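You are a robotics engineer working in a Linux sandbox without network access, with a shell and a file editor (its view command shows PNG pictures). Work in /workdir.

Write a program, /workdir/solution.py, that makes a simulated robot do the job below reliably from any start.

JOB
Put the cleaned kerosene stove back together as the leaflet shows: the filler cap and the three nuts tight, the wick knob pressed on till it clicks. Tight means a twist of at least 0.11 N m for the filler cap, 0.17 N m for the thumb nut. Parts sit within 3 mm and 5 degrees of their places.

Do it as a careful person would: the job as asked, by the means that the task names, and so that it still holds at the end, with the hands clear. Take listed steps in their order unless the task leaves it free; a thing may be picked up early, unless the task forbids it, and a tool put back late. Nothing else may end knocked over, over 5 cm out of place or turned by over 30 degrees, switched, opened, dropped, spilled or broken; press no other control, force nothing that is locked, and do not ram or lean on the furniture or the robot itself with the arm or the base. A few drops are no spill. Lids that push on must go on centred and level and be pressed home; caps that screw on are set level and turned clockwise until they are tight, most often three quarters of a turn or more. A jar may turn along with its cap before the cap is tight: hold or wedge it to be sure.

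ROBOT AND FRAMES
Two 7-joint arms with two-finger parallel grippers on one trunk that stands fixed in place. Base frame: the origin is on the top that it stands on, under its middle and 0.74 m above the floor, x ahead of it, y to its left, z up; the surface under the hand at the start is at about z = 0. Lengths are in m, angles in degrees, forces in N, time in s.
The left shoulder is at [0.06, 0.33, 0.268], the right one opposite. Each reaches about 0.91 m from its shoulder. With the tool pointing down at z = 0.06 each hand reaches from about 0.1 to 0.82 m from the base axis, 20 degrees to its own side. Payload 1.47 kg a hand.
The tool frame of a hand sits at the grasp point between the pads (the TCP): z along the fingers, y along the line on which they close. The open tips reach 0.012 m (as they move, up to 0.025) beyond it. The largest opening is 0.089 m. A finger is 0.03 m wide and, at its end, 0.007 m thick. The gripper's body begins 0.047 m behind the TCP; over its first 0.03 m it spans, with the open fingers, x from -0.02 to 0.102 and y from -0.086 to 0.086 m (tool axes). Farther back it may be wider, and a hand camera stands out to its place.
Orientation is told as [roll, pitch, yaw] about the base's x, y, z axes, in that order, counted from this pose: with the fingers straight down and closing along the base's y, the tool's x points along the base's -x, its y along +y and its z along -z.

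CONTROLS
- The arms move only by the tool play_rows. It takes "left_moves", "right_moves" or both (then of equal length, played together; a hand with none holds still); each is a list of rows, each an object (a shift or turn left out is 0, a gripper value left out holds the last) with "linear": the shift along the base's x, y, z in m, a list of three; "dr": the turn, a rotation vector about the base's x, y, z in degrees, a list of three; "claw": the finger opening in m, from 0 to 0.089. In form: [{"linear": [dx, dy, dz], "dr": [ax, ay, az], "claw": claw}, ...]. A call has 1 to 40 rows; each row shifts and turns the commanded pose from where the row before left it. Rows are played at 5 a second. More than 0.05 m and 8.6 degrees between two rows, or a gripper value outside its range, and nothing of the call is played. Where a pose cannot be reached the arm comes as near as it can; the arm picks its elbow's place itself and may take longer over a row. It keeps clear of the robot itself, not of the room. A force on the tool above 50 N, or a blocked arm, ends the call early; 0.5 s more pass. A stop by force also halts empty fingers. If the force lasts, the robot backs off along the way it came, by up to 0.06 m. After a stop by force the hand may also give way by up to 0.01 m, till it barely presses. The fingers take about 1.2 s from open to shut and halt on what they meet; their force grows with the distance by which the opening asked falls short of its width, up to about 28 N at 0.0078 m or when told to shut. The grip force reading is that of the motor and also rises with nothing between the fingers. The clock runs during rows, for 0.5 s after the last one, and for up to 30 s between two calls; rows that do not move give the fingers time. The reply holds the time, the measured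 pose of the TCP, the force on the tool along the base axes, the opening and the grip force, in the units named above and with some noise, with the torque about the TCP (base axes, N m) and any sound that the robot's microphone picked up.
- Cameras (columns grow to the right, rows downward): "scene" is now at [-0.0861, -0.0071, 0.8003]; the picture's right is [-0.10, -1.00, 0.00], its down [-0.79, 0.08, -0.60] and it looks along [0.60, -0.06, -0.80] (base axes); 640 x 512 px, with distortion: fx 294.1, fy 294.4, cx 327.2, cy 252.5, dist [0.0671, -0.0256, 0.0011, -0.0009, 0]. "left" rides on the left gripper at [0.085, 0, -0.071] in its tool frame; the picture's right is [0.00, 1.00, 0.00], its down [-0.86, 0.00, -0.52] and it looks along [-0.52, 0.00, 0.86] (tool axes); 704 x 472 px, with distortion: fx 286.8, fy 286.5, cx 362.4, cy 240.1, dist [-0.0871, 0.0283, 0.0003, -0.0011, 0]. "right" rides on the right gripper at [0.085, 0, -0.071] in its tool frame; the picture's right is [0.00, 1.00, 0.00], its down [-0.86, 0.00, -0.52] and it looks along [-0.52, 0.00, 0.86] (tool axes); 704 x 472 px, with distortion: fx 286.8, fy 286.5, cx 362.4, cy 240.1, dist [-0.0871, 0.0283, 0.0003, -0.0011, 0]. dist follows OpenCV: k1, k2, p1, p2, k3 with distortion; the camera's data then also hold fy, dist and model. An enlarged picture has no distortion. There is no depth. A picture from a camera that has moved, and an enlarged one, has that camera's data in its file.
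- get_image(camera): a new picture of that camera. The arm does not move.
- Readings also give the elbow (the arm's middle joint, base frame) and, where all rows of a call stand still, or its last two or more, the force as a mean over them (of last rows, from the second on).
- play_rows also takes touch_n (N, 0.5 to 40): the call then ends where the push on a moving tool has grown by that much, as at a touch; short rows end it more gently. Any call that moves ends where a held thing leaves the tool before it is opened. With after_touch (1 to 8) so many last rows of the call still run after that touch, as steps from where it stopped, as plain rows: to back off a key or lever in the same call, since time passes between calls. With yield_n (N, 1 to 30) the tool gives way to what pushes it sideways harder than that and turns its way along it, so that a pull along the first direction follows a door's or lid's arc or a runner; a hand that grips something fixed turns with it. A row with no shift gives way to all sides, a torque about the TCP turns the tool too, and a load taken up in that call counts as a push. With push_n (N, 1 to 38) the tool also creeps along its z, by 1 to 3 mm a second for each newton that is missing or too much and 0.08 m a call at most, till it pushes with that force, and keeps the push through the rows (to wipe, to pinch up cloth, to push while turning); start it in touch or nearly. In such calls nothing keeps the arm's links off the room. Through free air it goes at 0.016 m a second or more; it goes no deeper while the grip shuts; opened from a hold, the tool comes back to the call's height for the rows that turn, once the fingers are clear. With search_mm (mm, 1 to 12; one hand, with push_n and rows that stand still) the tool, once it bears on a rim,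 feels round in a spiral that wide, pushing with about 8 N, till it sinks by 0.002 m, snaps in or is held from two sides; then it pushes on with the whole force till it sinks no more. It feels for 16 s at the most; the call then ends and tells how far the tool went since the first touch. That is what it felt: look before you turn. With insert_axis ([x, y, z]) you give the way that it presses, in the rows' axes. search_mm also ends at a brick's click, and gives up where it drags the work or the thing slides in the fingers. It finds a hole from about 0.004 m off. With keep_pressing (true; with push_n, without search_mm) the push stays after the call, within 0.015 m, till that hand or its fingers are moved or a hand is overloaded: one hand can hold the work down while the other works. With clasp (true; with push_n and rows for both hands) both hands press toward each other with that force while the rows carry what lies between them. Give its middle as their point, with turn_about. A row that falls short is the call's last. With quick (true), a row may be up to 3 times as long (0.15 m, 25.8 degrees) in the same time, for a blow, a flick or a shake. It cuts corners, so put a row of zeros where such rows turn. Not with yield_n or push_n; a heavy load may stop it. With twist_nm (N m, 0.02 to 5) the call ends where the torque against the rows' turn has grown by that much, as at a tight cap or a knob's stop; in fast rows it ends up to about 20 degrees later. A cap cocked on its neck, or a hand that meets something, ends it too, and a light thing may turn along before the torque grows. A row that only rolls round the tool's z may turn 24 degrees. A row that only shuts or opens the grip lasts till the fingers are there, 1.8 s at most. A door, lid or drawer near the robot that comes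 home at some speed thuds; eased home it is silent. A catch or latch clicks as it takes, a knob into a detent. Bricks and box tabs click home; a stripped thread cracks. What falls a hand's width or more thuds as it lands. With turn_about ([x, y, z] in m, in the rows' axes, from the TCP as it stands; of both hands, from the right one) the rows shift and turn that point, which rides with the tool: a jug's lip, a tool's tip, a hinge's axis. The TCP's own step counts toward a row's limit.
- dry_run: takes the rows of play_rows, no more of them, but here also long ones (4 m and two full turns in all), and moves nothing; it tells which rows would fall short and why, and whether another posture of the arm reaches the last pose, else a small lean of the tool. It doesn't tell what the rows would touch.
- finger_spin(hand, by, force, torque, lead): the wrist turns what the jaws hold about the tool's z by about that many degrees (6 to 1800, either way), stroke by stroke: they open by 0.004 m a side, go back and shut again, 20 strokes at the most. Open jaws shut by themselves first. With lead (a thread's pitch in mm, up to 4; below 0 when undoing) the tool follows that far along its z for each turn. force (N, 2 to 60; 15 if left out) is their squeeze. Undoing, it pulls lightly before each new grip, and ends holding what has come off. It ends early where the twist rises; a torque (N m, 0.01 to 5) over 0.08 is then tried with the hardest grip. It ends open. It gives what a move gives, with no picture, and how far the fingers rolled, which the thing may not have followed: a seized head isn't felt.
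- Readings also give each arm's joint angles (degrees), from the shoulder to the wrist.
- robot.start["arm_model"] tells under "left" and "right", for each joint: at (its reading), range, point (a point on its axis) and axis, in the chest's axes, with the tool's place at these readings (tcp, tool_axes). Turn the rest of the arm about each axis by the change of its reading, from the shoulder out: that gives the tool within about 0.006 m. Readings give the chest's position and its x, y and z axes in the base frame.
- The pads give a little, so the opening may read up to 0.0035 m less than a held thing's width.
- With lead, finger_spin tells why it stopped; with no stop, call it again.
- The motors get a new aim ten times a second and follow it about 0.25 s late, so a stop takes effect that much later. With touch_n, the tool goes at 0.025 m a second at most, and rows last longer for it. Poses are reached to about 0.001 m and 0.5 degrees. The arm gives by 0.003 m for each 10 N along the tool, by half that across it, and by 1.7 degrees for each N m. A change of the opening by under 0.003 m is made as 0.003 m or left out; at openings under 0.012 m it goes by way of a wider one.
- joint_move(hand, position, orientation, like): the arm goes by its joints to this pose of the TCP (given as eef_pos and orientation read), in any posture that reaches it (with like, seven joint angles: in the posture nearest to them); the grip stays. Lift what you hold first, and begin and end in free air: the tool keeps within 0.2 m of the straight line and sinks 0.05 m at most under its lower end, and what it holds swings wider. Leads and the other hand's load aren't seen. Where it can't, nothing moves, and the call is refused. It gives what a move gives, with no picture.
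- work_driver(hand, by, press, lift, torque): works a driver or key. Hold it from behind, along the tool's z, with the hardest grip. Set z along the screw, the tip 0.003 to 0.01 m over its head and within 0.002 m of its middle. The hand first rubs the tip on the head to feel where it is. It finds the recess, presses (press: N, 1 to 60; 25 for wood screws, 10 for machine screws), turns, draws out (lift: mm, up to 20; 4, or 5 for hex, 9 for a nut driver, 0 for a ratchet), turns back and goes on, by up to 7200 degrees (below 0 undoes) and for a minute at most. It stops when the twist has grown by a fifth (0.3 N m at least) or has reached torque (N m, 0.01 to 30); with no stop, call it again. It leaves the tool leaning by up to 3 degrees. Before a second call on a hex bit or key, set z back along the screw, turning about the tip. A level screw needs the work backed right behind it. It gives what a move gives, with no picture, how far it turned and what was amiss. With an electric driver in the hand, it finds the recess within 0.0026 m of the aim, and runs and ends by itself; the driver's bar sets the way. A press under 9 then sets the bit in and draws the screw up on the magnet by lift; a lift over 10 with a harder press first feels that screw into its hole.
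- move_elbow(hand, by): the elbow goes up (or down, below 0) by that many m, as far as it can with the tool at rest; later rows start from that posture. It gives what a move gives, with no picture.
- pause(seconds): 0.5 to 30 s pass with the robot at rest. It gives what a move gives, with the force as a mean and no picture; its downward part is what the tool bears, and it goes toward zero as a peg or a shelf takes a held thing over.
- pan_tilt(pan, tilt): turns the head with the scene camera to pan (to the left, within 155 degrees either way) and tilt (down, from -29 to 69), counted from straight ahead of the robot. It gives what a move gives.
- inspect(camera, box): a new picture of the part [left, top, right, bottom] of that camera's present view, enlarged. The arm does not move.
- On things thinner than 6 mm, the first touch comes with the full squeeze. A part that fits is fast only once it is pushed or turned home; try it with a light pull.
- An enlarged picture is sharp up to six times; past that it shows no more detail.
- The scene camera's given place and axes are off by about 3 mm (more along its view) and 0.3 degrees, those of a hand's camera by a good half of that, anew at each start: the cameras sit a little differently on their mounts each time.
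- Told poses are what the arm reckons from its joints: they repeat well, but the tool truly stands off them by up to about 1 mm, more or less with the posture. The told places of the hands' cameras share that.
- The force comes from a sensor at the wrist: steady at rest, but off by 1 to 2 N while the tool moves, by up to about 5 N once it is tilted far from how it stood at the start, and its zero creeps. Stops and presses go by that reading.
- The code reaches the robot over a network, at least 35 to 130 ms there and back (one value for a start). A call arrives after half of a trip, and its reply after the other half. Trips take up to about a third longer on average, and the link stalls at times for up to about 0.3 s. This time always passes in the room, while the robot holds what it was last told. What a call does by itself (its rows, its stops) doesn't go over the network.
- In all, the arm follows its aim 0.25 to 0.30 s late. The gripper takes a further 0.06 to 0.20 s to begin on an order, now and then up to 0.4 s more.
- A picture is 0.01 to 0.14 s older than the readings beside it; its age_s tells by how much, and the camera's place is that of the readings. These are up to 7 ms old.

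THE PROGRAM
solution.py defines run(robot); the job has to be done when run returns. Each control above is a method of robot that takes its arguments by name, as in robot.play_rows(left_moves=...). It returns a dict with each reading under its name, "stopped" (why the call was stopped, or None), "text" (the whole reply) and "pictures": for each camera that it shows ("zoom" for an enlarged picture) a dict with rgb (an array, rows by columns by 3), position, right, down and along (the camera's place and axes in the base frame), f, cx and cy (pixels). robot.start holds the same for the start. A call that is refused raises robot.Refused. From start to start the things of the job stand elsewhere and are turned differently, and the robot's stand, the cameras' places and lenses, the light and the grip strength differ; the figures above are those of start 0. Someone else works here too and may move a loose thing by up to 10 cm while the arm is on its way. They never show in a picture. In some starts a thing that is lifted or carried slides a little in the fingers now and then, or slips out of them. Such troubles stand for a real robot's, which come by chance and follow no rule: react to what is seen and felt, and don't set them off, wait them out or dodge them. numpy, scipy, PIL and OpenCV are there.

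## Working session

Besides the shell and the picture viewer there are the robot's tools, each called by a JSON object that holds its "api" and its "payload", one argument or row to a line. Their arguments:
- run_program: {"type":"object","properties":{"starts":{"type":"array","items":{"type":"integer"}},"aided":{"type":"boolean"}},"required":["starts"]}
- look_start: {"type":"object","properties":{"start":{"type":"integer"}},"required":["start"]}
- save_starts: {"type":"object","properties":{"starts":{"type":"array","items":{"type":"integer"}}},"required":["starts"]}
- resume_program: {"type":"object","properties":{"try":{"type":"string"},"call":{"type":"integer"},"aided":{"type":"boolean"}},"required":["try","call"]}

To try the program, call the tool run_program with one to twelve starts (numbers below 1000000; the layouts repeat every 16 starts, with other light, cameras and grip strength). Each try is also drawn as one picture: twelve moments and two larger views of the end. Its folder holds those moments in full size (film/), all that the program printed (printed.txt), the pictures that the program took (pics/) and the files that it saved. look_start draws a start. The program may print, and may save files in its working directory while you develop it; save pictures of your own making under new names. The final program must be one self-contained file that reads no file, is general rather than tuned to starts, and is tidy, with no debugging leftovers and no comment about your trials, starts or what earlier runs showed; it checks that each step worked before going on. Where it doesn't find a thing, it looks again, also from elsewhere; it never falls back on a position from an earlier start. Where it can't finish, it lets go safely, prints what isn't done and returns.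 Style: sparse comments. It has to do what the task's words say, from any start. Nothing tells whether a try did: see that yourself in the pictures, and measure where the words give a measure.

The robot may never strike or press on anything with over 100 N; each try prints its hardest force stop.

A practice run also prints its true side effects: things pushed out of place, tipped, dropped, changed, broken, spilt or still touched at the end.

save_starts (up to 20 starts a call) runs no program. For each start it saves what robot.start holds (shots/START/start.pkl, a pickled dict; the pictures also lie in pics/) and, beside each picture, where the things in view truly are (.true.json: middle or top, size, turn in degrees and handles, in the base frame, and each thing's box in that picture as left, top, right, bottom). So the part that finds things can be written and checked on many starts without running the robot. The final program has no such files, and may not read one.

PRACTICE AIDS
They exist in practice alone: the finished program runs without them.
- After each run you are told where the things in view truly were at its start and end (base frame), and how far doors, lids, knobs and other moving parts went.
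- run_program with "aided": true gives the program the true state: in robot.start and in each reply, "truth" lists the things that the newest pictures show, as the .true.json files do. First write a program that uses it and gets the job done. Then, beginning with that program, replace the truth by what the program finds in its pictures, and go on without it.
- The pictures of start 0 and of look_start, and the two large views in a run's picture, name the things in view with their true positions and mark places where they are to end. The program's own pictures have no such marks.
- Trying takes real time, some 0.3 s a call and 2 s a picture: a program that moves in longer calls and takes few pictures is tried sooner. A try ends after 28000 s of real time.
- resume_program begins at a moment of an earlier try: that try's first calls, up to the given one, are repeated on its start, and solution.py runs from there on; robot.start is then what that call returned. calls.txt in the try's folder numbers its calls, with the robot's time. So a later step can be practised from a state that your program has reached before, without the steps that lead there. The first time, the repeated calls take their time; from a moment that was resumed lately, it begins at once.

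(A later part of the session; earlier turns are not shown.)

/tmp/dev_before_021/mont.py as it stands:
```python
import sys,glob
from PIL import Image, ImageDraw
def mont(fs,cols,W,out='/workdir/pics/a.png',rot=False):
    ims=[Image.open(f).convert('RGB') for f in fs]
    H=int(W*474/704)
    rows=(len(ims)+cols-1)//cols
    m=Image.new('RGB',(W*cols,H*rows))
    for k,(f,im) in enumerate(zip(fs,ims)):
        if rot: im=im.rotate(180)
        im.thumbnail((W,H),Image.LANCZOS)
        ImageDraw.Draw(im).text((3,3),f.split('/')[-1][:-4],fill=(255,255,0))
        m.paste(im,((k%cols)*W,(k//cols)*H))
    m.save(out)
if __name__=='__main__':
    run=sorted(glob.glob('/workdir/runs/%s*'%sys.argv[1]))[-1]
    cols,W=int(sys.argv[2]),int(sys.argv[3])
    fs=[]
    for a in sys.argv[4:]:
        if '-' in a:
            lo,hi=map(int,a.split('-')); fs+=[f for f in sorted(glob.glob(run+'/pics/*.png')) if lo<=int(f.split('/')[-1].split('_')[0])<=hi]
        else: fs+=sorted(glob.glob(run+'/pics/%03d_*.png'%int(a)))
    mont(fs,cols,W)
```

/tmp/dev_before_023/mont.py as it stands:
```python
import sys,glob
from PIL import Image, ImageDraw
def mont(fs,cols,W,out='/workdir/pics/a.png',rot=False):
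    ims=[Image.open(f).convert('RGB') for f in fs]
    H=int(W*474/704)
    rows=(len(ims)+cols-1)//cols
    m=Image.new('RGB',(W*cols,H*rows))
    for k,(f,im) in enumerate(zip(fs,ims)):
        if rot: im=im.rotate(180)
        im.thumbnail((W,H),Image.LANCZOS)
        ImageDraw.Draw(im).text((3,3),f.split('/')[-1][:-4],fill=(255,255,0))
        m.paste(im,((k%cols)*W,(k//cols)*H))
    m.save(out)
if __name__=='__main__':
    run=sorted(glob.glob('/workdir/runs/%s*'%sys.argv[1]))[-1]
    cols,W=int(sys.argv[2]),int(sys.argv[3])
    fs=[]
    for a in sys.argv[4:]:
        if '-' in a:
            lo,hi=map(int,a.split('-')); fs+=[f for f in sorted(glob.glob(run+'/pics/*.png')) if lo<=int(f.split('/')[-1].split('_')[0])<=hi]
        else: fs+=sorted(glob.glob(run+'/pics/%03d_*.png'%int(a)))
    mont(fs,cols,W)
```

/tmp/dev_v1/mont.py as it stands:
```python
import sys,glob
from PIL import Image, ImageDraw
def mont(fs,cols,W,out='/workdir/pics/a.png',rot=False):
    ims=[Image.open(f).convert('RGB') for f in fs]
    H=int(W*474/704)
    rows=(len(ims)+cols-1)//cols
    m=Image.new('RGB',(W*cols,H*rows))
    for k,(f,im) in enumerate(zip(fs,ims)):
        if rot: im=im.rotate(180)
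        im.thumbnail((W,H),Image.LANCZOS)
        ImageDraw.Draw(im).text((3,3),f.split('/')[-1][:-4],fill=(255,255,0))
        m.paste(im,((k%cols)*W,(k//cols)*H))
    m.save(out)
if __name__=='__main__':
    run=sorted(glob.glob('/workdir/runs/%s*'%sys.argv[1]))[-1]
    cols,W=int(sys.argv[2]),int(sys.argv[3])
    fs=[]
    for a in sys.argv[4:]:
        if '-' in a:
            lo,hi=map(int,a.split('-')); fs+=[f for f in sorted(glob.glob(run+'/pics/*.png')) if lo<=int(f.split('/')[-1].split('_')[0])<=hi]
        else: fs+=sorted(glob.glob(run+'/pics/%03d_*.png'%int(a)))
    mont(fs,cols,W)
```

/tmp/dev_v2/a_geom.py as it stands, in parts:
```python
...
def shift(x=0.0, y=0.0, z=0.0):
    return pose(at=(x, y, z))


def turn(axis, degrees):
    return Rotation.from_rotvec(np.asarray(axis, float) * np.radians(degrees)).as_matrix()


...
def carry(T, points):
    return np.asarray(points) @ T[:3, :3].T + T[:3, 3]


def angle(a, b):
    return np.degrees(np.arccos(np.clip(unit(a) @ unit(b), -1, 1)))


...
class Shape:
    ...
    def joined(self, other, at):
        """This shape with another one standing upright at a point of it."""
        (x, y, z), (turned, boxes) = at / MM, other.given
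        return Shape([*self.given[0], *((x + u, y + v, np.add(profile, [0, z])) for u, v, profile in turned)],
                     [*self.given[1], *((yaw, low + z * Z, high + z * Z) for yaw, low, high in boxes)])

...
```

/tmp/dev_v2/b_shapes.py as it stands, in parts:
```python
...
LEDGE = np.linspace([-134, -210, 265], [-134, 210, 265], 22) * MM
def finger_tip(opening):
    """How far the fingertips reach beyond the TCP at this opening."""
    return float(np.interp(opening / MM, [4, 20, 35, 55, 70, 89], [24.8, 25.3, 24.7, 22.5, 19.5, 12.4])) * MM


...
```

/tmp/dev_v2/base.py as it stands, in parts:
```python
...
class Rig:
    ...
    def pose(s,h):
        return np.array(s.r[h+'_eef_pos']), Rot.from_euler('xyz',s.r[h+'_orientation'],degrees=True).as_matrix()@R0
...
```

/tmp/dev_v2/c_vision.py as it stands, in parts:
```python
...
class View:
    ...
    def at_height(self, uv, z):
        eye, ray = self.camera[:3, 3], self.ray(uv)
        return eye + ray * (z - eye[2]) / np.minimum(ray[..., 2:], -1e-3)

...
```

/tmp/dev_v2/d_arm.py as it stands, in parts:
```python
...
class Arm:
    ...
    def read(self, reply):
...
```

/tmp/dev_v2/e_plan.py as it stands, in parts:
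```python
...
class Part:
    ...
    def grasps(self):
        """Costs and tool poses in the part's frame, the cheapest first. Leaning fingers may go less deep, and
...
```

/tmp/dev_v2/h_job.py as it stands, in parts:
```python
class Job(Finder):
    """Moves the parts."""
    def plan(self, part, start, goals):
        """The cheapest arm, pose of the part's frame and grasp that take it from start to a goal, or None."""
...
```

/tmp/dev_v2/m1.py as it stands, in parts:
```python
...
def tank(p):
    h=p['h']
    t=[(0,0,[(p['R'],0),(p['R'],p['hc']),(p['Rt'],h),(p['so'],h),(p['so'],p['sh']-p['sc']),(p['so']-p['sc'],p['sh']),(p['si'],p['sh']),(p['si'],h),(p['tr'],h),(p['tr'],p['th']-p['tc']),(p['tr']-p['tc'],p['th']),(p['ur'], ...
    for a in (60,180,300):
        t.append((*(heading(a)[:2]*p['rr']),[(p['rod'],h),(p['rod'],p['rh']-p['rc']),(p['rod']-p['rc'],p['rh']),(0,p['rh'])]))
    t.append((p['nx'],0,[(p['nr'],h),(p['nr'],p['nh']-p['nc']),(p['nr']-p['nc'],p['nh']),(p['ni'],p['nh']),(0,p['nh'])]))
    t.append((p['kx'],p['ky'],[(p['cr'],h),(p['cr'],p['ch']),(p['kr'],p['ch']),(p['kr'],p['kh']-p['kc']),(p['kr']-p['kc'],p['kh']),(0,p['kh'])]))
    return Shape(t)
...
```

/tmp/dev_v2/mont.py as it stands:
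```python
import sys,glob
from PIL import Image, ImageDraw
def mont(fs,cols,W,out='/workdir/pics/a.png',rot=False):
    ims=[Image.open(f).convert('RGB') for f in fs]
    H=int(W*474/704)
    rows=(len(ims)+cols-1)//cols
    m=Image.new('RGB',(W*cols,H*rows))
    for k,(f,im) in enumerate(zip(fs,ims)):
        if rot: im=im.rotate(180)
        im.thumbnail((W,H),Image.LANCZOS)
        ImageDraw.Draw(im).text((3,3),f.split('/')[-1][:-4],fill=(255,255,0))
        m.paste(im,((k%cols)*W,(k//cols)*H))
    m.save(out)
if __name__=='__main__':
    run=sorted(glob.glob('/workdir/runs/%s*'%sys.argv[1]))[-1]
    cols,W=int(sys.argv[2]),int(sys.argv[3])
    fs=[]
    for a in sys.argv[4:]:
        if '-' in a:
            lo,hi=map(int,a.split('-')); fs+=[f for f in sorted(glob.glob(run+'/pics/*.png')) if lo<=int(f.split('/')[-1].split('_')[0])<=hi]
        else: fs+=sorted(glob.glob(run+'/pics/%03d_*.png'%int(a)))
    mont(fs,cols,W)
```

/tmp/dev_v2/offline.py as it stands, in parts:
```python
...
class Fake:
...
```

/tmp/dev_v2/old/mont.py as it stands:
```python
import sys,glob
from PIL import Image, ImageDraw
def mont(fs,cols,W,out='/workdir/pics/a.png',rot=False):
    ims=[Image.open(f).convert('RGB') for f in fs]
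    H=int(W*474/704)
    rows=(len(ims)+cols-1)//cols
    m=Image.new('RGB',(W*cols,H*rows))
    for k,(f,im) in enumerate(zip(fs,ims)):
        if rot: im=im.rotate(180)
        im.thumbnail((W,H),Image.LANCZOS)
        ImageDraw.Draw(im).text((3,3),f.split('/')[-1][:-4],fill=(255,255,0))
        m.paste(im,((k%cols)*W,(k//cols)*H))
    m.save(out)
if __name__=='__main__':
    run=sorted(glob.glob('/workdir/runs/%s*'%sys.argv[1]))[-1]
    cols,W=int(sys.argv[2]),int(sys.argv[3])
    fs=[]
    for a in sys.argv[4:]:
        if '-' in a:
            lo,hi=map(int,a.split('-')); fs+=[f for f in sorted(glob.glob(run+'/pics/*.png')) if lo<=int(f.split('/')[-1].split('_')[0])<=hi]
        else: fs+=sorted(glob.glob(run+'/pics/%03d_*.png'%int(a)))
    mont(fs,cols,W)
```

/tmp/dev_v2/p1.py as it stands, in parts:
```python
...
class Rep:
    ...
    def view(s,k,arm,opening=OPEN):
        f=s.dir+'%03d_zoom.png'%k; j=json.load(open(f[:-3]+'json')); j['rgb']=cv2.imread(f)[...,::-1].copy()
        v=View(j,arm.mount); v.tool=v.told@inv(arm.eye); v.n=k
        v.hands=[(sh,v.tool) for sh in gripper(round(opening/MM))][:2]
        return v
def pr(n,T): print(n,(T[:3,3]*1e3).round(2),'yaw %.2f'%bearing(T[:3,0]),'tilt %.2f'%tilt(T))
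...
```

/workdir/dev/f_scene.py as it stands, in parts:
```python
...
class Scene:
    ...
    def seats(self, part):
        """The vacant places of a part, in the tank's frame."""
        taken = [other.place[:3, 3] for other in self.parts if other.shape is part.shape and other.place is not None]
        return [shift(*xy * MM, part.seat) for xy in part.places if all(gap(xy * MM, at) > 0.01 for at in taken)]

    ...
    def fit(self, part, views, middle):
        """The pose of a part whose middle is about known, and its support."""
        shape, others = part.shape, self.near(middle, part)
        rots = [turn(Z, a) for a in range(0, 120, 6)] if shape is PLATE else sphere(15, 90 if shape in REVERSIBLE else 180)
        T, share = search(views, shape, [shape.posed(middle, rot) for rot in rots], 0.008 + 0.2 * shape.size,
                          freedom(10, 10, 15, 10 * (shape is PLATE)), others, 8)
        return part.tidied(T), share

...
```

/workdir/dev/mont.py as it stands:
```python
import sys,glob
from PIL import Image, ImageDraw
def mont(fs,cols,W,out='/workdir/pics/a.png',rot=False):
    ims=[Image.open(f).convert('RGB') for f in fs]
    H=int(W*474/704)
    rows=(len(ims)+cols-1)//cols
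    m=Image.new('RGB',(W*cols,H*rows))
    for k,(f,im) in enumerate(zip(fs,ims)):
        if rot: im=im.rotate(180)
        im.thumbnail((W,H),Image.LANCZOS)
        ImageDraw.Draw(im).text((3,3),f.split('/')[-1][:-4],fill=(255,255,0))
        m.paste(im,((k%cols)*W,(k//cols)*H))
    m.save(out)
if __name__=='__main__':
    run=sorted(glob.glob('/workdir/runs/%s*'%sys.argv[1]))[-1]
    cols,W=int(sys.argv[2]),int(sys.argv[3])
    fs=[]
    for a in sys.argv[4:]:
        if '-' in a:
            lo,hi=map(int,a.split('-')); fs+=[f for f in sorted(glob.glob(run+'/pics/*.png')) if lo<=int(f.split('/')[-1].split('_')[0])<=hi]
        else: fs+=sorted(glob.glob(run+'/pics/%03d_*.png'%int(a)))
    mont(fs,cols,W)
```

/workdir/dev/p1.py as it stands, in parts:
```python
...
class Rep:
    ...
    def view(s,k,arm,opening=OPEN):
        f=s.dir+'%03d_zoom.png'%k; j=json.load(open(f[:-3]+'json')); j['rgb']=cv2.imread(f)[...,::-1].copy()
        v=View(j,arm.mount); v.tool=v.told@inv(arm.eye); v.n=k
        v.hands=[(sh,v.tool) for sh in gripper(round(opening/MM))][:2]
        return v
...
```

{"api": "run_program", "payload": {
  "starts": [108,109,110,111,112,113,114,115,116,117,118,119]
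}}

```text
start 108: the program ran to its end; ended at 2295 s after 1364 calls; force stops 0; side effects: none; picture: runs/029_start108/film.png
truly, at the start (base frame, m): kerosene stove tank middle [0.621, -0.073, 0.094], turned 105.0 degrees; wick ring middle [0.671, -0.472, 0.031], turned -28.0 degrees; wick guide middle [0.566, -0.486, 0.027], turned 57.0 degrees; inner flame tube middle [0.623, -0.352, 0.043], turned 104.0 degrees; outer flame tube middle [0.398, -0.379, 0.04], turned -87.0 degrees; stove chimney middle [0.422, -0.497, 0.058], turned -90.0 degrees; stove top plate middle [0.538, 0.25, 0.035], turned 91.0 degrees; spacer post middle [0.674, -0.416, 0.064], turned 94.0 degrees; spacer post middle [0.67, -0.346, 0.064], turned 94.0 degrees; spacer post middle [0.665, -0.276, 0.064], turned 94.0 degrees; filler cap middle [0.686, 0.109, 0.013], turned 161.0 degrees; wick knob middle [0.601, 0.408, 0.013], turned -15.0 degrees; thumb nut middle [0.691, 0.197, 0.015], turned 91.0 degrees; thumb nut middle [0.606, 0.107, 0.01], turned -36.0 degrees; thumb nut middle [0.689, 0.309, 0.015], turned 91.0 degrees; second stove board middle [0.568, 0.251, 0.009], turned 91.0 degrees
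truly, at the end (base frame, m): kerosene stove tank middle [0.621, -0.071, 0.094], turned 107.0 degrees; wick ring middle [0.622, -0.071, 0.083], turned 49.0 degrees; inner flame tube middle [0.621, -0.071, 0.135], turned 156.0 degrees; outer flame tube middle [0.622, -0.071, 0.132], turned -30.0 degrees; stove chimney middle [0.622, -0.071, 0.113], turned -4.0 degrees; stove top plate middle [0.622, -0.071, 0.189], turned -133.0 degrees; spacer post middle [0.537, -0.096, 0.116], turned 129.0 degrees; spacer post middle [0.641, 0.014, 0.116], turned 118.0 degrees; spacer post middle [0.686, -0.131, 0.116], turned 48.0 degrees; filler cap middle [0.702, -0.046, 0.07], turned 172.0 degrees; wick knob middle [0.56, -0.014, 0.073], turned 162.0 degrees; thumb nut middle [0.641, 0.015, 0.183], turned 117.0 degrees; thumb nut middle [0.686, -0.131, 0.183], turned 147.0 degrees; thumb nut middle [0.537, -0.097, 0.183], turned 82.0 degrees; first stove board middle [0.556, -0.369, 0.019], turned 94.0 degrees; second stove board middle [0.568, 0.251, 0.009], turned 91.0 degrees
filler cap: no hand can take it where it lies
The stove is assembled.

start 109: the program ran to its end; ended at 1864 s after 1064 calls; force stops 0; side effects: none; picture: runs/029_start109/film.png
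truly, at the start (base frame, m): kerosene stove tank middle [0.513, -0.064, 0.094], turned 103.0 degrees; wick ring middle [0.668, -0.469, 0.031], turned -41.0 degrees; wick guide middle [0.424, -0.33, 0.027], turned 4.0 degrees; inner flame tube middle [0.528, -0.32, 0.043], turned -109.0 degrees; outer flame tube middle [0.412, -0.253, 0.042], turned -83.0 degrees; stove chimney middle [0.502, -0.514, 0.06], turned 180.0 degrees; stove top plate middle [0.52, 0.245, 0.035], turned 90.0 degrees; spacer post middle [0.654, -0.405, 0.064], turned 95.0 degrees; spacer post middle [0.648, -0.335, 0.064], turned 95.0 degrees; spacer post middle [0.641, -0.265, 0.064], turned 95.0 degrees; filler cap middle [0.681, 0.327, 0.016], turned -138.0 degrees; wick knob middle [0.678, 0.275, 0.017], turned -163.0 degrees; thumb nut middle [0.672, 0.189, 0.015], turned 90.0 degrees; thumb nut middle [0.459, 0.101, 0.009], turned 21.0 degrees; thumb nut middle [0.571, 0.388, 0.01], turned 40.0 degrees; stove leaflet middle [0.213, -0.053, 0.133], turned 90.0 degrees
truly, at the end (base frame, m): kerosene stove tank middle [0.512, -0.062, 0.094], turned 104.0 degrees; wick ring middle [0.512, -0.063, 0.083], turned 30.0 degrees; wick guide middle [0.512, -0.062, 0.079], turned 59.0 degrees; inner flame tube middle [0.512, -0.062, 0.135], turned -60.0 degrees; outer flame tube middle [0.511, -0.063, 0.132], turned -35.0 degrees; stove chimney middle [0.513, -0.062, 0.113], turned 179.0 degrees; stove top plate middle [0.512, -0.062, 0.189], turned -137.0 degrees; spacer post middle [0.536, 0.022, 0.116], turned 64.0 degrees; spacer post middle [0.573, -0.126, 0.116], turned 50.0 degrees; spacer post middle [0.427, -0.084, 0.116], turned -167.0 degrees; filler cap middle [0.593,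 -0.042, 0.07], turned 175.0 degrees; wick knob middle [0.454, -0.002, 0.073], turned 158.0 degrees; thumb nut middle [0.536, 0.022, 0.183], turned 125.0 degrees; thumb nut middle [0.573, -0.126, 0.183], turned -22.0 degrees; thumb nut middle [0.427, -0.084, 0.183], turned -39.0 degrees; first stove board middle [0.534, -0.361, 0.019], turned 95.0 degrees
The stove is assembled.

start 110: the program ran to its end; ended at 1971 s after 1197 calls; force stops 0; side effects: none; picture: runs/029_start110/film.png
truly, at the start (base frame, m): kerosene stove tank middle [0.573, -0.066, 0.094], turned -174.0 degrees; wick ring middle [0.567, -0.53, 0.028], turned 48.0 degrees; wick guide middle [0.568, -0.262, 0.027], turned -59.0 degrees; inner flame tube middle [0.548, -0.352, 0.043], turned 19.0 degrees; outer flame tube middle [0.462, -0.261, 0.042], turned -104.0 degrees; stove chimney middle [0.426, -0.482, 0.061], turned 11.0 degrees; stove top plate middle [0.462, 0.37, 0.03], turned 160.0 degrees; spacer post middle [0.626, -0.439, 0.064], turned 86.0 degrees; spacer post middle [0.631, -0.369, 0.064], turned 86.0 degrees; spacer post middle [0.636, -0.3, 0.064], turned 86.0 degrees; filler cap middle [0.652, 0.157, 0.016], turned 85.0 degrees; wick knob middle [0.67, 0.383, 0.017], turned 85.0 degrees; thumb nut middle [0.687, 0.211, 0.01], turned 65.0 degrees; thumb nut middle [0.663, 0.27, 0.015], turned 85.0 degrees; thumb nut middle [0.667, 0.326, 0.015], turned 85.0 degrees; stove leaflet middle [0.229, -0.106, 0.133], turned 90.0 degrees
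truly, at the end (base frame, m): kerosene stove tank middle [0.573, -0.063, 0.094], turned -173.0 degrees; wick guide middle [0.572, -0.063, 0.079], turned -103.0 degrees; inner flame tube middle [0.573, -0.063, 0.135], turned 41.0 degrees; outer flame tube middle [0.575, -0.063, 0.132], turned -81.0 degrees; stove chimney middle [0.573, -0.063, 0.113], turned 130.0 degrees; stove top plate middle [0.574, -0.063, 0.189], turned 67.0 degrees; spacer post middle [0.491, -0.029, 0.116], turned 136.0 degrees; spacer post middle [0.584, -0.15, 0.116], turned 110.0 degrees; spacer post middle [0.643, -0.009, 0.116], turned -3.0 degrees; filler cap middle [0.562, 0.021, 0.07], turned -152.0 degrees; wick knob middle [0.506, -0.114, 0.073], turned 114.0 degrees; thumb nut middle [0.584, -0.15, 0.183], turned 62.0 degrees; thumb nut middle [0.643, -0.009, 0.183], turned 79.0 degrees; thumb nut middle [0.492, -0.029, 0.183], turned 86.0 degrees; first stove board middle [0.515, -0.376, 0.019], turned 86.0 degrees; second stove board middle [0.541, 0.28, 0.009], turned 85.0 degrees
The stove is assembled.

start 111: the program ran to its end; ended at 1882 s after 1075 calls; force stops 0; side effects: none; picture: runs/029_start111/film.png
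truly, at the start (base frame, m): kerosene stove tank middle [0.502, -0.063, 0.094], turned 84.0 degrees; wick ring middle [0.572, -0.506, 0.029], turned 61.0 degrees; wick guide middle [0.543, -0.242, 0.027], turned 161.0 degrees; inner flame tube middle [0.491, -0.536, 0.021], turned 16.0 degrees; outer flame tube middle [0.438, -0.251, 0.042], turned 56.0 degrees; stove chimney middle [0.418, -0.398, 0.061], turned 152.0 degrees; stove top plate middle [0.52, 0.319, 0.025], turned 1.0 degrees; spacer post middle [0.656, -0.41, 0.064], turned 94.0 degrees; spacer post middle [0.651, -0.34, 0.064], turned 94.0 degrees; spacer post middle [0.646, -0.27, 0.064], turned 94.0 degrees; filler cap middle [0.545, 0.106, 0.013], turned -146.0 degrees; wick knob middle [0.671, 0.38, 0.017], turned 59.0 degrees; thumb nut middle [0.627, 0.103, 0.009], turned -37.0 degrees; thumb nut middle [0.686, 0.171, 0.015], turned 93.0 degrees; thumb nut middle [0.691, 0.323, 0.015], turned -132.0 degrees; stove leaflet middle [0.234, 0.025, 0.133], turned 80.0 degrees
truly, at the end (base frame, m): kerosene stove tank middle [0.502, -0.061, 0.094], turned 83.0 degrees; wick ring middle [0.503, -0.061, 0.083], turned 141.0 degrees; wick guide middle [0.503, -0.061, 0.079], turned 117.0 degrees; inner flame tube middle [0.502, -0.062, 0.135], turned 67.0 degrees; outer flame tube middle [0.503, -0.061, 0.132], turned 86.0 degrees; stove chimney middle [0.503, -0.061, 0.113], turned -162.0 degrees; stove top plate middle [0.502, -0.061, 0.189], turned -37.0 degrees; spacer post middle [0.555, 0.009, 0.116], turned 138.0 degrees; spacer post middle [0.536, -0.142, 0.116], turned 125.0 degrees; spacer post middle [0.414, -0.05, 0.116], turned 57.0 degrees; filler cap middle [0.585, -0.072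, 0.07], turned 110.0 degrees; wick knob middle [0.469, 0.016, 0.073], turned -11.0 degrees; thumb nut middle [0.555, 0.009, 0.183], turned -104.0 degrees; thumb nut middle [0.536, -0.142, 0.183], turned 107.0 degrees; thumb nut middle [0.415, -0.05, 0.183], turned -137.0 degrees; first stove board middle [0.537, -0.363, 0.019], turned 94.0 degrees
wick guide: it slipped out of the fingers
The stove is assembled.

start 112: the program ran to its end; ended at 2486 s after 1285 calls; force stops 0; side effects: none; picture: runs/029_start112/film.png
truly, at the start (base frame, m): kerosene stove tank middle [0.447, 0.013, 0.094], turned 91.0 degrees; wick ring middle [0.516, -0.176, 0.029], turned -52.0 degrees; wick guide middle [0.517, -0.307, 0.027], turned -169.0 degrees; inner flame tube middle [0.656, -0.465, 0.021], turned 67.0 degrees; outer flame tube middle [0.368, -0.262, 0.042], turned -98.0 degrees; stove chimney middle [0.416, -0.467, 0.06], turned 104.0 degrees; stove top plate middle [0.468, 0.286, 0.035], turned 94.0 degrees; spacer post middle [0.596, -0.376, 0.064], turned 90.0 degrees; spacer post middle [0.596, -0.306, 0.064], turned 90.0 degrees; spacer post middle [0.596, -0.236, 0.064], turned 90.0 degrees; filler cap middle [0.607, 0.15, 0.013], turned 114.0 degrees; wick knob middle [0.633, 0.396, 0.017], turned 152.0 degrees; thumb nut middle [0.651, 0.254, 0.011], turned -132.0 degrees; thumb nut middle [0.562, 0.436, 0.009], turned 122.0 degrees; thumb nut middle [0.62, 0.2, 0.015], turned 91.0 degrees; stove leaflet middle [0.187, -0.044, 0.133], turned 85.0 degrees
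truly, at the end (base frame, m): kerosene stove tank middle [0.448, 0.014, 0.094], turned 92.0 degrees; wick ring middle [0.448, 0.014, 0.083], turned 37.0 degrees; wick guide middle [0.449, 0.014, 0.079], turned 155.0 degrees; inner flame tube middle [0.449, 0.014, 0.135], turned 57.0 degrees; outer flame tube middle [0.449, 0.014, 0.132], turned -53.0 degrees; stove chimney middle [0.448, 0.014, 0.113], turned -114.0 degrees; stove top plate middle [0.448, 0.014, 0.189], turned 92.0 degrees; spacer post middle [0.36, 0.011, 0.116], turned -106.0 degrees; spacer post middle [0.495, -0.061, 0.116], turned 115.0 degrees; spacer post middle [0.49, 0.092, 0.116], turned 152.0 degrees; filler cap middle [0.532, 0.017, 0.07], turned 169.0 degrees; wick knob middle [0.404, 0.085, 0.073], turned 86.0 degrees; thumb nut middle [0.494, -0.061, 0.183], turned -134.0 degrees; thumb nut middle [0.49, 0.092, 0.183], turned 68.0 degrees; thumb nut middle [0.36, 0.011, 0.183], turned 97.0 degrees; first stove board middle [0.481, -0.321, 0.019], turned 90.0 degrees
inner flame tube: it is no longer there
inner flame tube: it is no longer there
inner flame tube: no hand can take it where it lies
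inner flame tube: it is no longer there
spacer post: no hand can take it where it lies
spacer post: no hand can take it where it lies
spacer post: it is no longer there
The stove is assembled.

start 113: the program ran to its end; ended at 1790 s after 1033 calls; force stops 0; side effects: none; picture: runs/029_start113/film.png
truly, at the start (base frame, m): kerosene stove tank middle [0.549, 0.04, 0.094], turned 98.0 degrees; wick ring middle [0.618, -0.389, 0.031], turned 67.0 degrees; wick guide middle [0.537, -0.14, 0.027], turned -60.0 degrees; inner flame tube middle [0.611, -0.265, 0.043], turned -33.0 degrees; outer flame tube middle [0.435, -0.198, 0.042], turned -113.0 degrees; stove chimney middle [0.413, -0.384, 0.058], turned -29.0 degrees; stove top plate middle [0.521, 0.447, 0.025], turned -178.0 degrees; spacer post middle [0.668, -0.328, 0.064], turned 86.0 degrees; spacer post middle [0.673, -0.258, 0.064], turned 86.0 degrees; spacer post middle [0.677, -0.188, 0.064], turned 86.0 degrees; filler cap middle [0.556, 0.213, 0.013], turned -146.0 degrees; wick knob middle [0.418, 0.27, 0.017], turned 99.0 degrees; thumb nut middle [0.685, 0.216, 0.011], turned -71.0 degrees; thumb nut middle [0.622, 0.259, 0.015], turned 8.0 degrees; thumb nut middle [0.698, 0.433, 0.01], turned 49.0 degrees; first stove board middle [0.557, -0.266, 0.019], turned 86.0 degrees
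truly, at the end (base frame, m): kerosene stove tank middle [0.549, 0.04, 0.094], turned 98.0 degrees; wick ring middle [0.549, 0.04, 0.083], turned 78.0 degrees; wick guide middle [0.549, 0.04, 0.079], turned -61.0 degrees; inner flame tube middle [0.549, 0.04, 0.135], turned 1.0 degrees; outer flame tube middle [0.548, 0.04, 0.132], turned -132.0 degrees; stove chimney middle [0.549, 0.04, 0.113], turned 26.0 degrees; stove top plate middle [0.549, 0.04, 0.189], turned 98.0 degrees; spacer post middle [0.462, 0.028, 0.116], turned 61.0 degrees; spacer post middle [0.603, -0.03, 0.116], turned 114.0 degrees; spacer post middle [0.582, 0.122, 0.116], turned 60.0 degrees; filler cap middle [0.632, 0.051, 0.07], turned -149.0 degrees; wick knob middle [0.497, 0.106, 0.073], turned 58.0 degrees; thumb nut middle [0.461, 0.028, 0.183], turned -18.0 degrees; thumb nut middle [0.582, 0.121, 0.183], turned 38.0 degrees; thumb nut middle [0.602, -0.03, 0.183], turned 59.0 degrees; second stove board middle [0.545, 0.357, 0.009], turned 88.0 degrees
The stove is assembled.

start 114: the program ran to its end; ended at 1864 s after 1022 calls; force stops 0; side effects: none; picture: runs/029_start114/film.png
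truly, at the start (base frame, m): kerosene stove tank middle [0.543, 0.068, 0.094], turned 90.0 degrees; wick ring middle [0.676, -0.408, 0.027], turned -121.0 degrees; wick guide middle [0.515, -0.256, 0.027], turned -64.0 degrees; inner flame tube middle [0.413, -0.235, 0.043], turned 60.0 degrees; outer flame tube middle [0.413, -0.127, 0.039], turned -85.0 degrees; stove chimney middle [0.44, -0.391, 0.06], turned 164.0 degrees; stove top plate middle [0.493, 0.329, 0.035], turned 8.0 degrees; spacer post middle [0.657, -0.317, 0.064], turned 93.0 degrees; spacer post middle [0.654, -0.247, 0.064], turned 93.0 degrees; spacer post middle [0.651, -0.178, 0.064], turned 93.0 degrees; filler cap middle [0.664, 0.227, 0.016], turned 88.0 degrees; wick knob middle [0.673, 0.453, 0.017], turned 88.0 degrees; thumb nut middle [0.654, 0.331, 0.015], turned -144.0 degrees; thumb nut middle [0.7, 0.354, 0.01], turned 93.0 degrees; thumb nut middle [0.673, 0.396, 0.015], turned 88.0 degrees; first stove board middle [0.54, -0.268, 0.019], turned 93.0 degrees
truly, at the end (base frame, m): kerosene stove tank middle [0.543, 0.068, 0.094], turned 90.0 degrees; inner flame tube middle [0.544, 0.069, 0.135], turned 81.0 degrees; outer flame tube middle [0.544, 0.069, 0.132], turned -179.0 degrees; stove chimney middle [0.543, 0.068, 0.113], turned -128.0 degrees; stove top plate middle [0.544, 0.068, 0.189], turned 90.0 degrees; spacer post middle [0.455, 0.068, 0.116], turned 172.0 degrees; spacer post middle [0.587, 0.145, 0.116], turned 67.0 degrees; spacer post middle [0.588, -0.008, 0.116], turned 58.0 degrees; filler cap middle [0.627, 0.068, 0.07], turned 100.0 degrees; wick knob middle [0.501, 0.141, 0.073], turned 19.0 degrees; thumb nut middle [0.587, 0.144, 0.183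], turned -128.0 degrees; thumb nut middle [0.455, 0.068, 0.183], turned 147.0 degrees; thumb nut middle [0.587, -0.008, 0.183], turned 105.0 degrees; second stove board middle [0.55, 0.343, 0.009], turned 87.0 degrees; first stove board middle [0.54, -0.268, 0.019], turned 93.0 degrees; stove leaflet middle [0.241, 0.152, 0.133], turned 90.0 degrees
thumb nut: the fingers did not close on it
thumb nut: it is no longer there
thumb nut: the fingers did not close on it
thumb nut: it is no longer there
The stove is assembled.

start 115: the program ran to its end; ended at 1962 s after 1091 calls; force stops 0; side effects: none; picture: runs/029_start115/film.png
truly, at the start (base frame, m): kerosene stove tank middle [0.54, 0.036, 0.094], turned -83.0 degrees; wick ring middle [0.59, -0.395, 0.029], turned 3.0 degrees; wick guide middle [0.512, -0.144, 0.027], turned -140.0 degrees; inner flame tube middle [0.67, -0.417, 0.022], turned 5.0 degrees; outer flame tube middle [0.424, -0.171, 0.042], turned 5.0 degrees; stove chimney middle [0.439, -0.401, 0.058], turned 29.0 degrees; stove top plate middle [0.468, 0.423, 0.031], turned -179.0 degrees; spacer post middle [0.668, -0.302, 0.064], turned 93.0 degrees; spacer post middle [0.664, -0.233, 0.064], turned 93.0 degrees; spacer post middle [0.659, -0.163, 0.064], turned 93.0 degrees; filler cap middle [0.699, 0.209, 0.008], turned -31.0 degrees; wick knob middle [0.688, 0.45, 0.017], turned 62.0 degrees; thumb nut middle [0.693, 0.366, 0.01], turned 110.0 degrees; thumb nut middle [0.619, 0.233, 0.015], turned -65.0 degrees; thumb nut middle [0.434, 0.27, 0.015], turned 132.0 degrees; first stove board middle [0.55, -0.254, 0.019], turned 93.0 degrees
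truly, at the end (base frame, m): kerosene stove tank middle [0.54, 0.036, 0.094], turned -83.0 degrees; wick guide middle [0.541, 0.036, 0.079], turned -125.0 degrees; inner flame tube middle [0.541, 0.036, 0.135], turned -155.0 degrees; outer flame tube middle [0.541, 0.037, 0.132], turned 42.0 degrees; stove chimney middle [0.54, 0.035, 0.113], turned 94.0 degrees; stove top plate middle [0.541, 0.036, 0.189], turned 156.0 degrees; spacer post middle [0.488, 0.106, 0.116], turned 156.0 degrees; spacer post middle [0.505, -0.045, 0.116], turned 91.0 degrees; spacer post middle [0.628, 0.046, 0.116], turned -166.0 degrees; filler cap middle [0.457, 0.026, 0.07], turned -120.0 degrees; wick knob middle [0.591, -0.031, 0.073], turned -2.0 degrees; thumb nut middle [0.488, 0.107, 0.183], turned 143.0 degrees; thumb nut middle [0.628, 0.046, 0.183], turned -29.0 degrees; thumb nut middle [0.506, -0.045, 0.183], turned 147.0 degrees; second stove board middle [0.539, 0.355, 0.009], turned 84.0 degrees; first stove board middle [0.55, -0.254, 0.019], turned 93.0 degrees
The stove is assembled.

start 116: the program ran to its end; ended at 1481 s after 792 calls; force stops 0; side effects: none; picture: runs/029_start116/film.png
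truly, at the start (base frame, m): kerosene stove tank middle [0.509, 0.07, 0.094], turned 81.0 degrees; wick ring middle [0.636, -0.334, 0.031], turned 41.0 degrees; wick guide middle [0.582, -0.116, 0.027], turned 93.0 degrees; inner flame tube middle [0.566, -0.211, 0.043], turned 93.0 degrees; outer flame tube middle [0.454, -0.12, 0.042], turned 110.0 degrees; stove chimney middle [0.47, -0.345, 0.061], turned 162.0 degrees; stove top plate middle [0.493, 0.42, 0.035], turned 83.0 degrees; spacer post middle [0.654, -0.262, 0.064], turned 93.0 degrees; spacer post middle [0.65, -0.192, 0.064], turned 93.0 degrees; spacer post middle [0.646, -0.122, 0.064], turned 93.0 degrees; filler cap middle [0.494, 0.274, 0.013], turned -140.0 degrees; wick knob middle [0.676, 0.523, 0.017], turned 109.0 degrees; thumb nut middle [0.649, 0.282, 0.015], turned -110.0 degrees; thumb nut middle [0.659, 0.407, 0.015], turned -156.0 degrees; thumb nut middle [0.651, 0.458, 0.015], turned 83.0 degrees; stove leaflet middle [0.216, 0.024, 0.133], turned 84.0 degrees
truly, at the end (base frame, m): kerosene stove tank middle [0.509, 0.071, 0.094], turned 81.0 degrees; wick ring middle [0.509, 0.071, 0.083], turned 93.0 degrees; wick guide middle [0.509, 0.071, 0.079], turned 43.0 degrees; inner flame tube middle [0.509, 0.071, 0.135], turned 122.0 degrees; outer flame tube middle [0.509, 0.071, 0.132], turned 137.0 degrees; stove chimney middle [0.509, 0.071, 0.113], turned -114.0 degrees; stove top plate middle [0.509, 0.071, 0.189], turned 81.0 degrees; spacer post middle [0.54, -0.011, 0.116], turned 132.0 degrees; spacer post middle [0.422, 0.084, 0.116], turned 130.0 degrees; spacer post middle [0.564, 0.139, 0.116], turned 72.0 degrees; filler cap middle [0.592, 0.058, 0.07],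 turned 148.0 degrees; wick knob middle [0.478, 0.149, 0.073], turned 16.0 degrees; thumb nut middle [0.506, -0.065, 0.007], turned 73.0 degrees; thumb nut middle [0.422, 0.084, 0.183], turned -151.0 degrees; thumb nut middle [0.651, 0.458, 0.015], turned 83.0 degrees; second stove board middle [0.523, 0.417, 0.009], turned 83.0 degrees
thumb nut: it slipped out of the fingers
thumb nut: the fingers met something beside it
thumb nut: no hand can take it where it lies
thumb nut: the fingers met something beside it
thumb nut: no hand can take it where it lies
thumb nut: the fingers met something beside it
thumb nut: no hand can take it where it lies
thumb nut: failed seven times
Not done: thumb nut, thumb nut

start 117: the program ran to its end; ended at 1857 s after 1024 calls; force stops 0; side effects: none; picture: runs/029_start117/film.png
truly, at the start (base frame, m): kerosene stove tank middle [0.531, -0.084, 0.094], turned 6.0 degrees; wick ring middle [0.477, -0.485, 0.031], turned 1.0 degrees; wick guide middle [0.636, -0.5, 0.024], turned -23.0 degrees; inner flame tube middle [0.539, -0.261, 0.043], turned -23.0 degrees; outer flame tube middle [0.355, -0.299, 0.042], turned 153.0 degrees; stove chimney middle [0.349, -0.452, 0.059], turned 61.0 degrees; stove top plate middle [0.417, 0.323, 0.03], turned 88.0 degrees; spacer post middle [0.608, -0.415, 0.064], turned 90.0 degrees; spacer post middle [0.607, -0.345, 0.064], turned 90.0 degrees; spacer post middle [0.607, -0.275, 0.064], turned 90.0 degrees; filler cap middle [0.509, 0.125, 0.016], turned -106.0 degrees; wick knob middle [0.64, 0.354, 0.017], turned 57.0 degrees; thumb nut middle [0.406, 0.179, 0.015], turned 123.0 degrees; thumb nut middle [0.6, 0.236, 0.015], turned 66.0 degrees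; thumb nut middle [0.562, 0.105, 0.009], turned -112.0 degrees; stove leaflet middle [0.177, 0.031, 0.133], turned 91.0 degrees
truly, at the end (base frame, m): kerosene stove tank middle [0.531, -0.084, 0.094], turned 6.0 degrees; wick ring middle [0.532, -0.084, 0.083], turned 62.0 degrees; wick guide middle [0.531, -0.083, 0.079], turned 71.0 degrees; inner flame tube middle [0.531, -0.084, 0.135], turned 0.0 degrees; outer flame tube middle [0.532, -0.084, 0.132], turned -176.0 degrees; stove chimney middle [0.532, -0.084, 0.113], turned -142.0 degrees; stove top plate middle [0.533, -0.084, 0.189], turned -114.0 degrees; spacer post middle [0.46, -0.136, 0.116], turned 51.0 degrees; spacer post middle [0.612, -0.12, 0.116], turned 109.0 degrees; spacer post middle [0.522, 0.004, 0.116], turned 62.0 degrees; filler cap middle [0.54, -0.168, 0.07], turned -147.0 degrees; wick knob middle [0.599, -0.035, 0.073], turned 3.0 degrees; thumb nut middle [0.612, -0.12, 0.183], turned 37.0 degrees; thumb nut middle [0.46, -0.136, 0.183], turned 74.0 degrees; thumb nut middle [0.522, 0.003, 0.183], turned 164.0 degrees; first stove board middle [0.492, -0.36, 0.019], turned 90.0 degrees
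chimney: it is no longer there
thumb nut: the fingers met something beside it
The stove is assembled.

start 118: the program ran to its end; ended at 1812 s after 1050 calls; force stops 0; side effects: none; picture: runs/029_start118/film.png
truly, at the start (base frame, m): kerosene stove tank middle [0.608, 0.014, 0.094], turned -10.0 degrees; wick ring middle [0.63, -0.459, 0.031], turned 26.0 degrees; wick guide middle [0.525, -0.193, 0.027], turned 154.0 degrees; inner flame tube middle [0.594, -0.312, 0.043], turned -79.0 degrees; outer flame tube middle [0.433, -0.268, 0.042], turned 121.0 degrees; stove chimney middle [0.48, -0.445, 0.061], turned -106.0 degrees; stove top plate middle [0.51, 0.392, 0.025], turned -16.0 degrees; spacer post middle [0.675, -0.379, 0.064], turned 91.0 degrees; spacer post middle [0.674, -0.309, 0.064], turned 91.0 degrees; spacer post middle [0.672, -0.239, 0.064], turned 91.0 degrees; filler cap middle [0.59, 0.208, 0.016], turned -5.0 degrees; wick knob middle [0.677, 0.414, 0.017], turned 81.0 degrees; thumb nut middle [0.653, 0.247, 0.015], turned 81.0 degrees; thumb nut middle [0.666, 0.318, 0.015], turned 175.0 degrees; thumb nut middle [0.67, 0.357, 0.015], turned 81.0 degrees; stove leaflet middle [0.259, 0.028, 0.133], turned 88.0 degrees
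truly, at the end (base frame, m): kerosene stove tank middle [0.608, 0.014, 0.094], turned -10.0 degrees; wick guide middle [0.609, 0.014, 0.079], turned 167.0 degrees; inner flame tube middle [0.608, 0.014, 0.135], turned -84.0 degrees; outer flame tube middle [0.609, 0.014, 0.132], turned 129.0 degrees; stove chimney middle [0.608, 0.014, 0.113], turned -30.0 degrees; stove top plate middle [0.609, 0.013, 0.189], turned -10.0 degrees; spacer post middle [0.623, 0.101, 0.116], turned -158.0 degrees; spacer post middle [0.676, -0.042, 0.116], turned -136.0 degrees; spacer post middle [0.526, -0.016, 0.116], turned 96.0 degrees; filler cap middle [0.594, -0.069, 0.07], turned -63.0 degrees; wick knob middle [0.687, 0.043, 0.073], turned 50.0 degrees; thumb nut middle [0.526, -0.017, 0.183], turned 95.0 degrees; thumb nut middle [0.623, 0.101, 0.183], turned 143.0 degrees; thumb nut middle [0.676, -0.042, 0.183], turned 21.0 degrees; second stove board middle [0.541, 0.321, 0.009], turned 81.0 degrees; first stove board middle [0.559, -0.326, 0.019], turned 91.0 degrees
The stove is assembled.

start 119: the program ran to its end; ended at 1674 s after 971 calls; force stops 0; side effects: none; picture: runs/029_start119/film.png
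truly, at the start (base frame, m): kerosene stove tank middle [0.528, 0.046, 0.094], turned 83.0 degrees; wick ring middle [0.695, -0.376, 0.031], turned 84.0 degrees; wick guide middle [0.615, -0.177, 0.027], turned -63.0 degrees; inner flame tube middle [0.603, -0.268, 0.043], turned 94.0 degrees; outer flame tube middle [0.491, -0.231, 0.042], turned 61.0 degrees; stove chimney middle [0.466, -0.348, 0.061], turned 0.0 degrees; stove top plate middle [0.476, 0.331, 0.035], turned -95.0 degrees; spacer post middle [0.691, -0.317, 0.064], turned 94.0 degrees; spacer post middle [0.686, -0.247, 0.064], turned 94.0 degrees; spacer post middle [0.681, -0.177, 0.064], turned 94.0 degrees; filler cap middle [0.641, 0.224, 0.016], turned -143.0 degrees; wick knob middle [0.646, 0.443, 0.017], turned -177.0 degrees; thumb nut middle [0.701, 0.211, 0.01], turned 66.0 degrees; thumb nut middle [0.655, 0.342, 0.015], turned -96.0 degrees; thumb nut middle [0.672, 0.401, 0.015], turned 90.0 degrees; stove leaflet middle [0.228, 0.16, 0.133], turned 90.0 degrees
truly, at the end (base frame, m): kerosene stove tank middle [0.529, 0.048, 0.094], turned 84.0 degrees; wick ring middle [0.529, 0.048, 0.083], turned 134.0 degrees; wick guide middle [0.53, 0.048, 0.079], turned 164.0 degrees; inner flame tube middle [0.529, 0.048, 0.135], turned 145.0 degrees; outer flame tube middle [0.529, 0.048, 0.132], turned 67.0 degrees; stove chimney middle [0.529, 0.048, 0.113], turned 55.0 degrees; stove top plate middle [0.529, 0.047, 0.189], turned -36.0 degrees; spacer post middle [0.441, 0.057, 0.116], turned 136.0 degrees; spacer post middle [0.565, -0.033, 0.116], turned -167.0 degrees; spacer post middle [0.581, 0.119, 0.116], turned 75.0 degrees; filler cap middle [0.612, 0.039, 0.07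], turned -142.0 degrees; wick knob middle [0.494, 0.124, 0.073], turned 105.0 degrees; thumb nut middle [0.441, 0.056, 0.183], turned 76.0 degrees; thumb nut middle [0.58, 0.119, 0.183], turned -84.0 degrees; thumb nut middle [0.565, -0.033, 0.183], turned 91.0 degrees; second stove board middle [0.55, 0.345, 0.009], turned 90.0 degrees
The stove is assembled.
```

```bash
cd /workdir/dev; ls ../runs/029_start116/pics | grep png | sed 's/_zoom.png//' | sort -n | awk '$1>=640' | tr '\n' ' '
```

```text
670 719 757 758 762 773 775 778 779 784 786 787 794 806 808 809 818 831 833 834 842 
```

```bash
cd /workdir/dev; python3 mont.py 029_start116 4 480 757 762 773 775 778 779 784 786 787 794 808 842
```

```text
(no output)
```

View /workdir/pics/a.png

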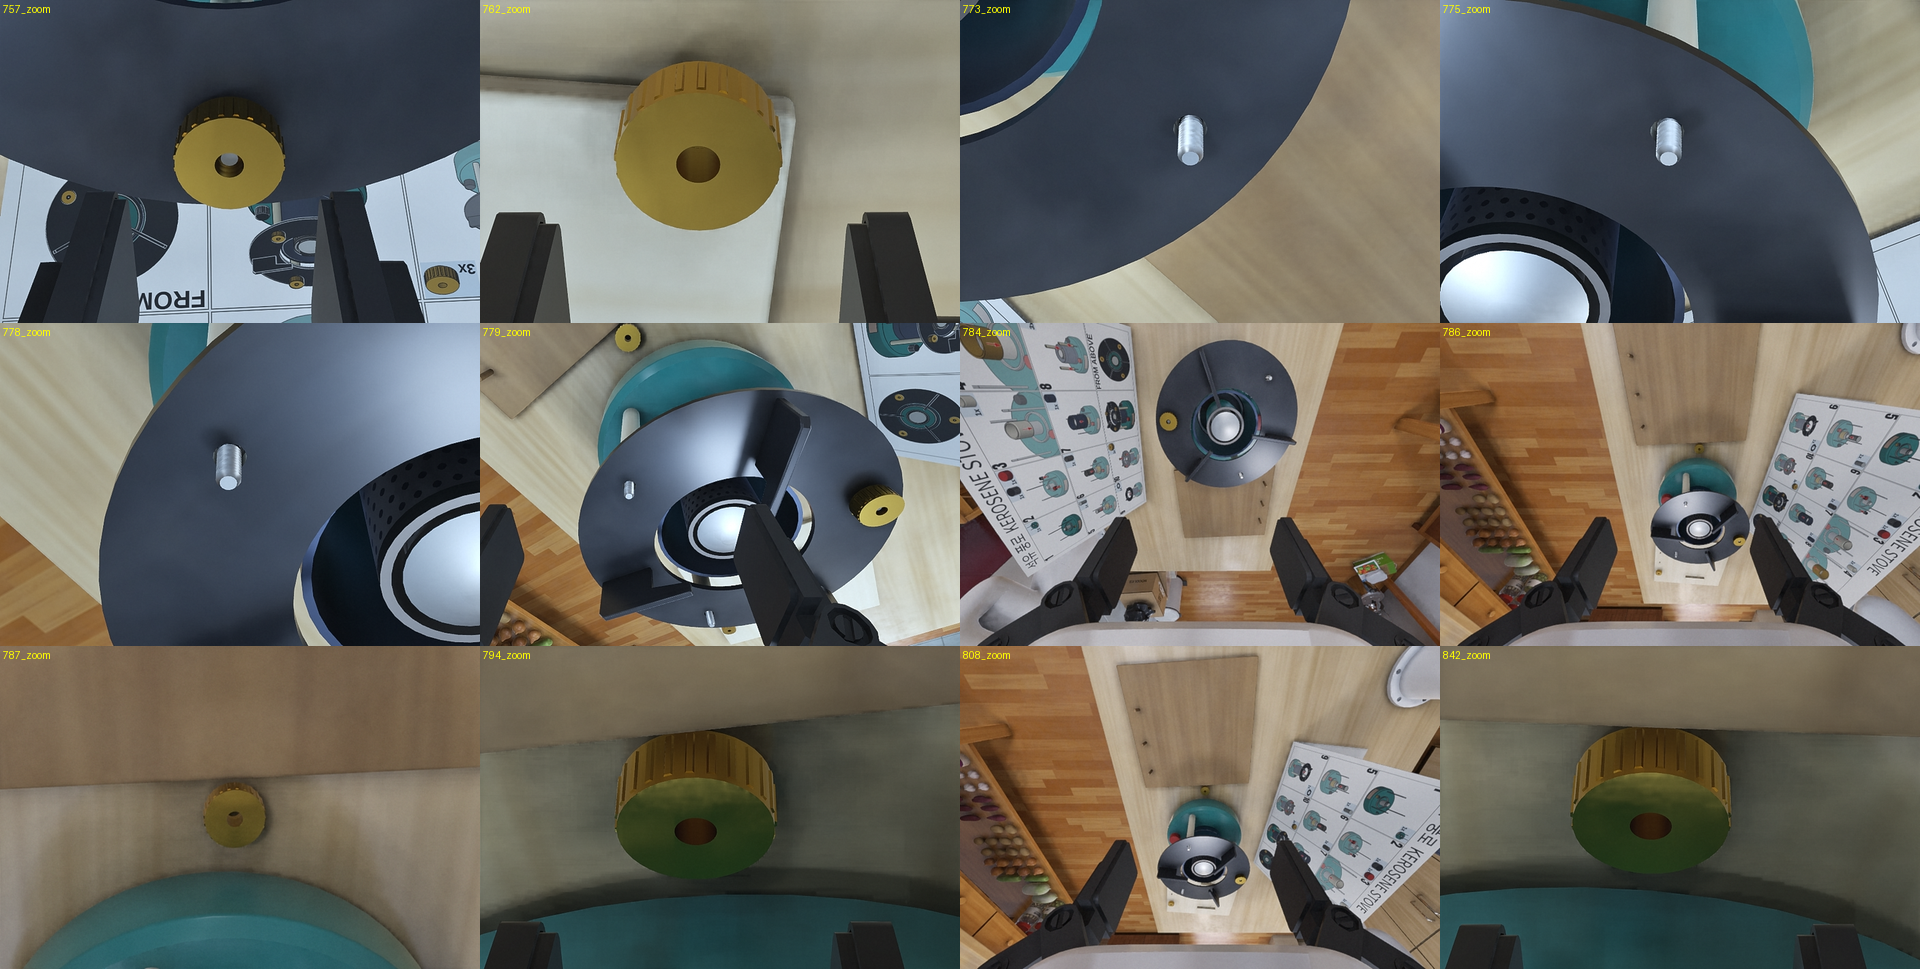

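```bash
cd /workdir/dev; cat > p4.py <<'EOF'
exec(open('/workdir/dev/p1.py').read().split("if __name__=='__main__':\n    r=Rep")[0])
def built(n,tank,upto=11,leaf=None):
    job=Job(Fake(n)); job.tank=tank; job.leaflet=leaf
    for a in job.arms: a.ledge=carry(job.leaflet,LEDGE)
    for p in job.parts[:upto]:
        p.place=job.seats(p)[0]; p.done=True; job.stove=job.stove.joined(p.shape,p.place[:3,3])
    return job
if __name__=='__main__':
    job=built(4,pose(turn(Z,81+180),(0.509,0.071,0)),11,pose(turn(Z,84-90),(0.216,0.024,0))@shift(x=0.097))
    r=Rep(4); r.dir='/workdir/runs/029_start116/pics/'
    nut=job.parts[11]; v=[r.view(k,r.R,0.035) for k in (787,794)]
    nut.at,sh=job.fit(nut,v,np.array([0.506,-0.065,0.007])); pr('nut',nut.at); print(sh)
    for uv in ((10,int(0.44*474)),(690,int(0.385*474))): print('board edge',v[0].at_height(uv,0.008)*1e3)
    arm,T,g=job.plan(nut,nut.at,[job.tank@P for P in job.seats(nut)])
    tool=T@g; print(arm.name,'axis',tool[:3,2],'lean',angle(tool[:3,2],-Z))
    tip=finger_tip(nut.opening)
    print('tip corners',(carry(tool,[[x,y,tip] for x in (-0.0125,0.0125) for y in (-0.02,0.02)])*1e3).round(1))
    for k in (794,818,842): w=r.view(k,r.R,0.035); print(k,w.tool[:3,2],w.tool[:3,3])
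    print(len(nut.grasps()))
EOF
python3 p4.py; sed -n 735,760p ../runs/029_start116/calls.txt | tr '\n' ';'
```

```text
nut [506.17 -65.96  -1.31] yaw 6.44 tilt 0.00
0.5727559062842399
board edge [600.906  -77.2997   8.    ]
board edge [410.1695 -85.6101   8.    ]
left axis [ 0.0212  0.3414 -0.9397] lean 20.000000000314866
tip corners [[526.9 -55.1  10.9]
 [487.  -52.6  10.9]
 [525.4 -78.5   2.4]
 [485.5 -76.1   2.4]]
794 [ 0.0291  0.3389 -0.9404] [ 0.5036 -0.0734  0.0684]
818 [ 0.0166  0.3426 -0.9394] [ 0.5036 -0.0745  0.0685]
842 [-0.0363  0.3409 -0.9394] [ 0.5043 -0.0752  0.071 ]
273
735 1260.8 s play_rows;736 1263.5 s play_rows;737 1264.5 s move_elbow;738 1264.7 s inspect;739 1266.3 s play_rows;740 1268.1 s play_rows;741 1269.3 s play_rows;742 1270.5 s play_rows;743 1272.2 s play_rows;744 1273.4 s play_rows;745 1306.0 s play_rows;746 1312.7 s play_rows;747 1314.2 s play_rows;748 1320.2 s play_rows;749 1320.3 s inspect;750 1326.0 s play_rows;751 1326.2 s inspect;752 1327.9 s inspect;753 1334.4 s play_rows;754 1335.3 s move_elbow;755 1336.7 s play_rows;756 1338.1 s move_elbow;757 1344.7 s play_rows;758 1347.3 s play_rows;759 1348.2 s move_elbow;760 1348.3 s inspect;
```

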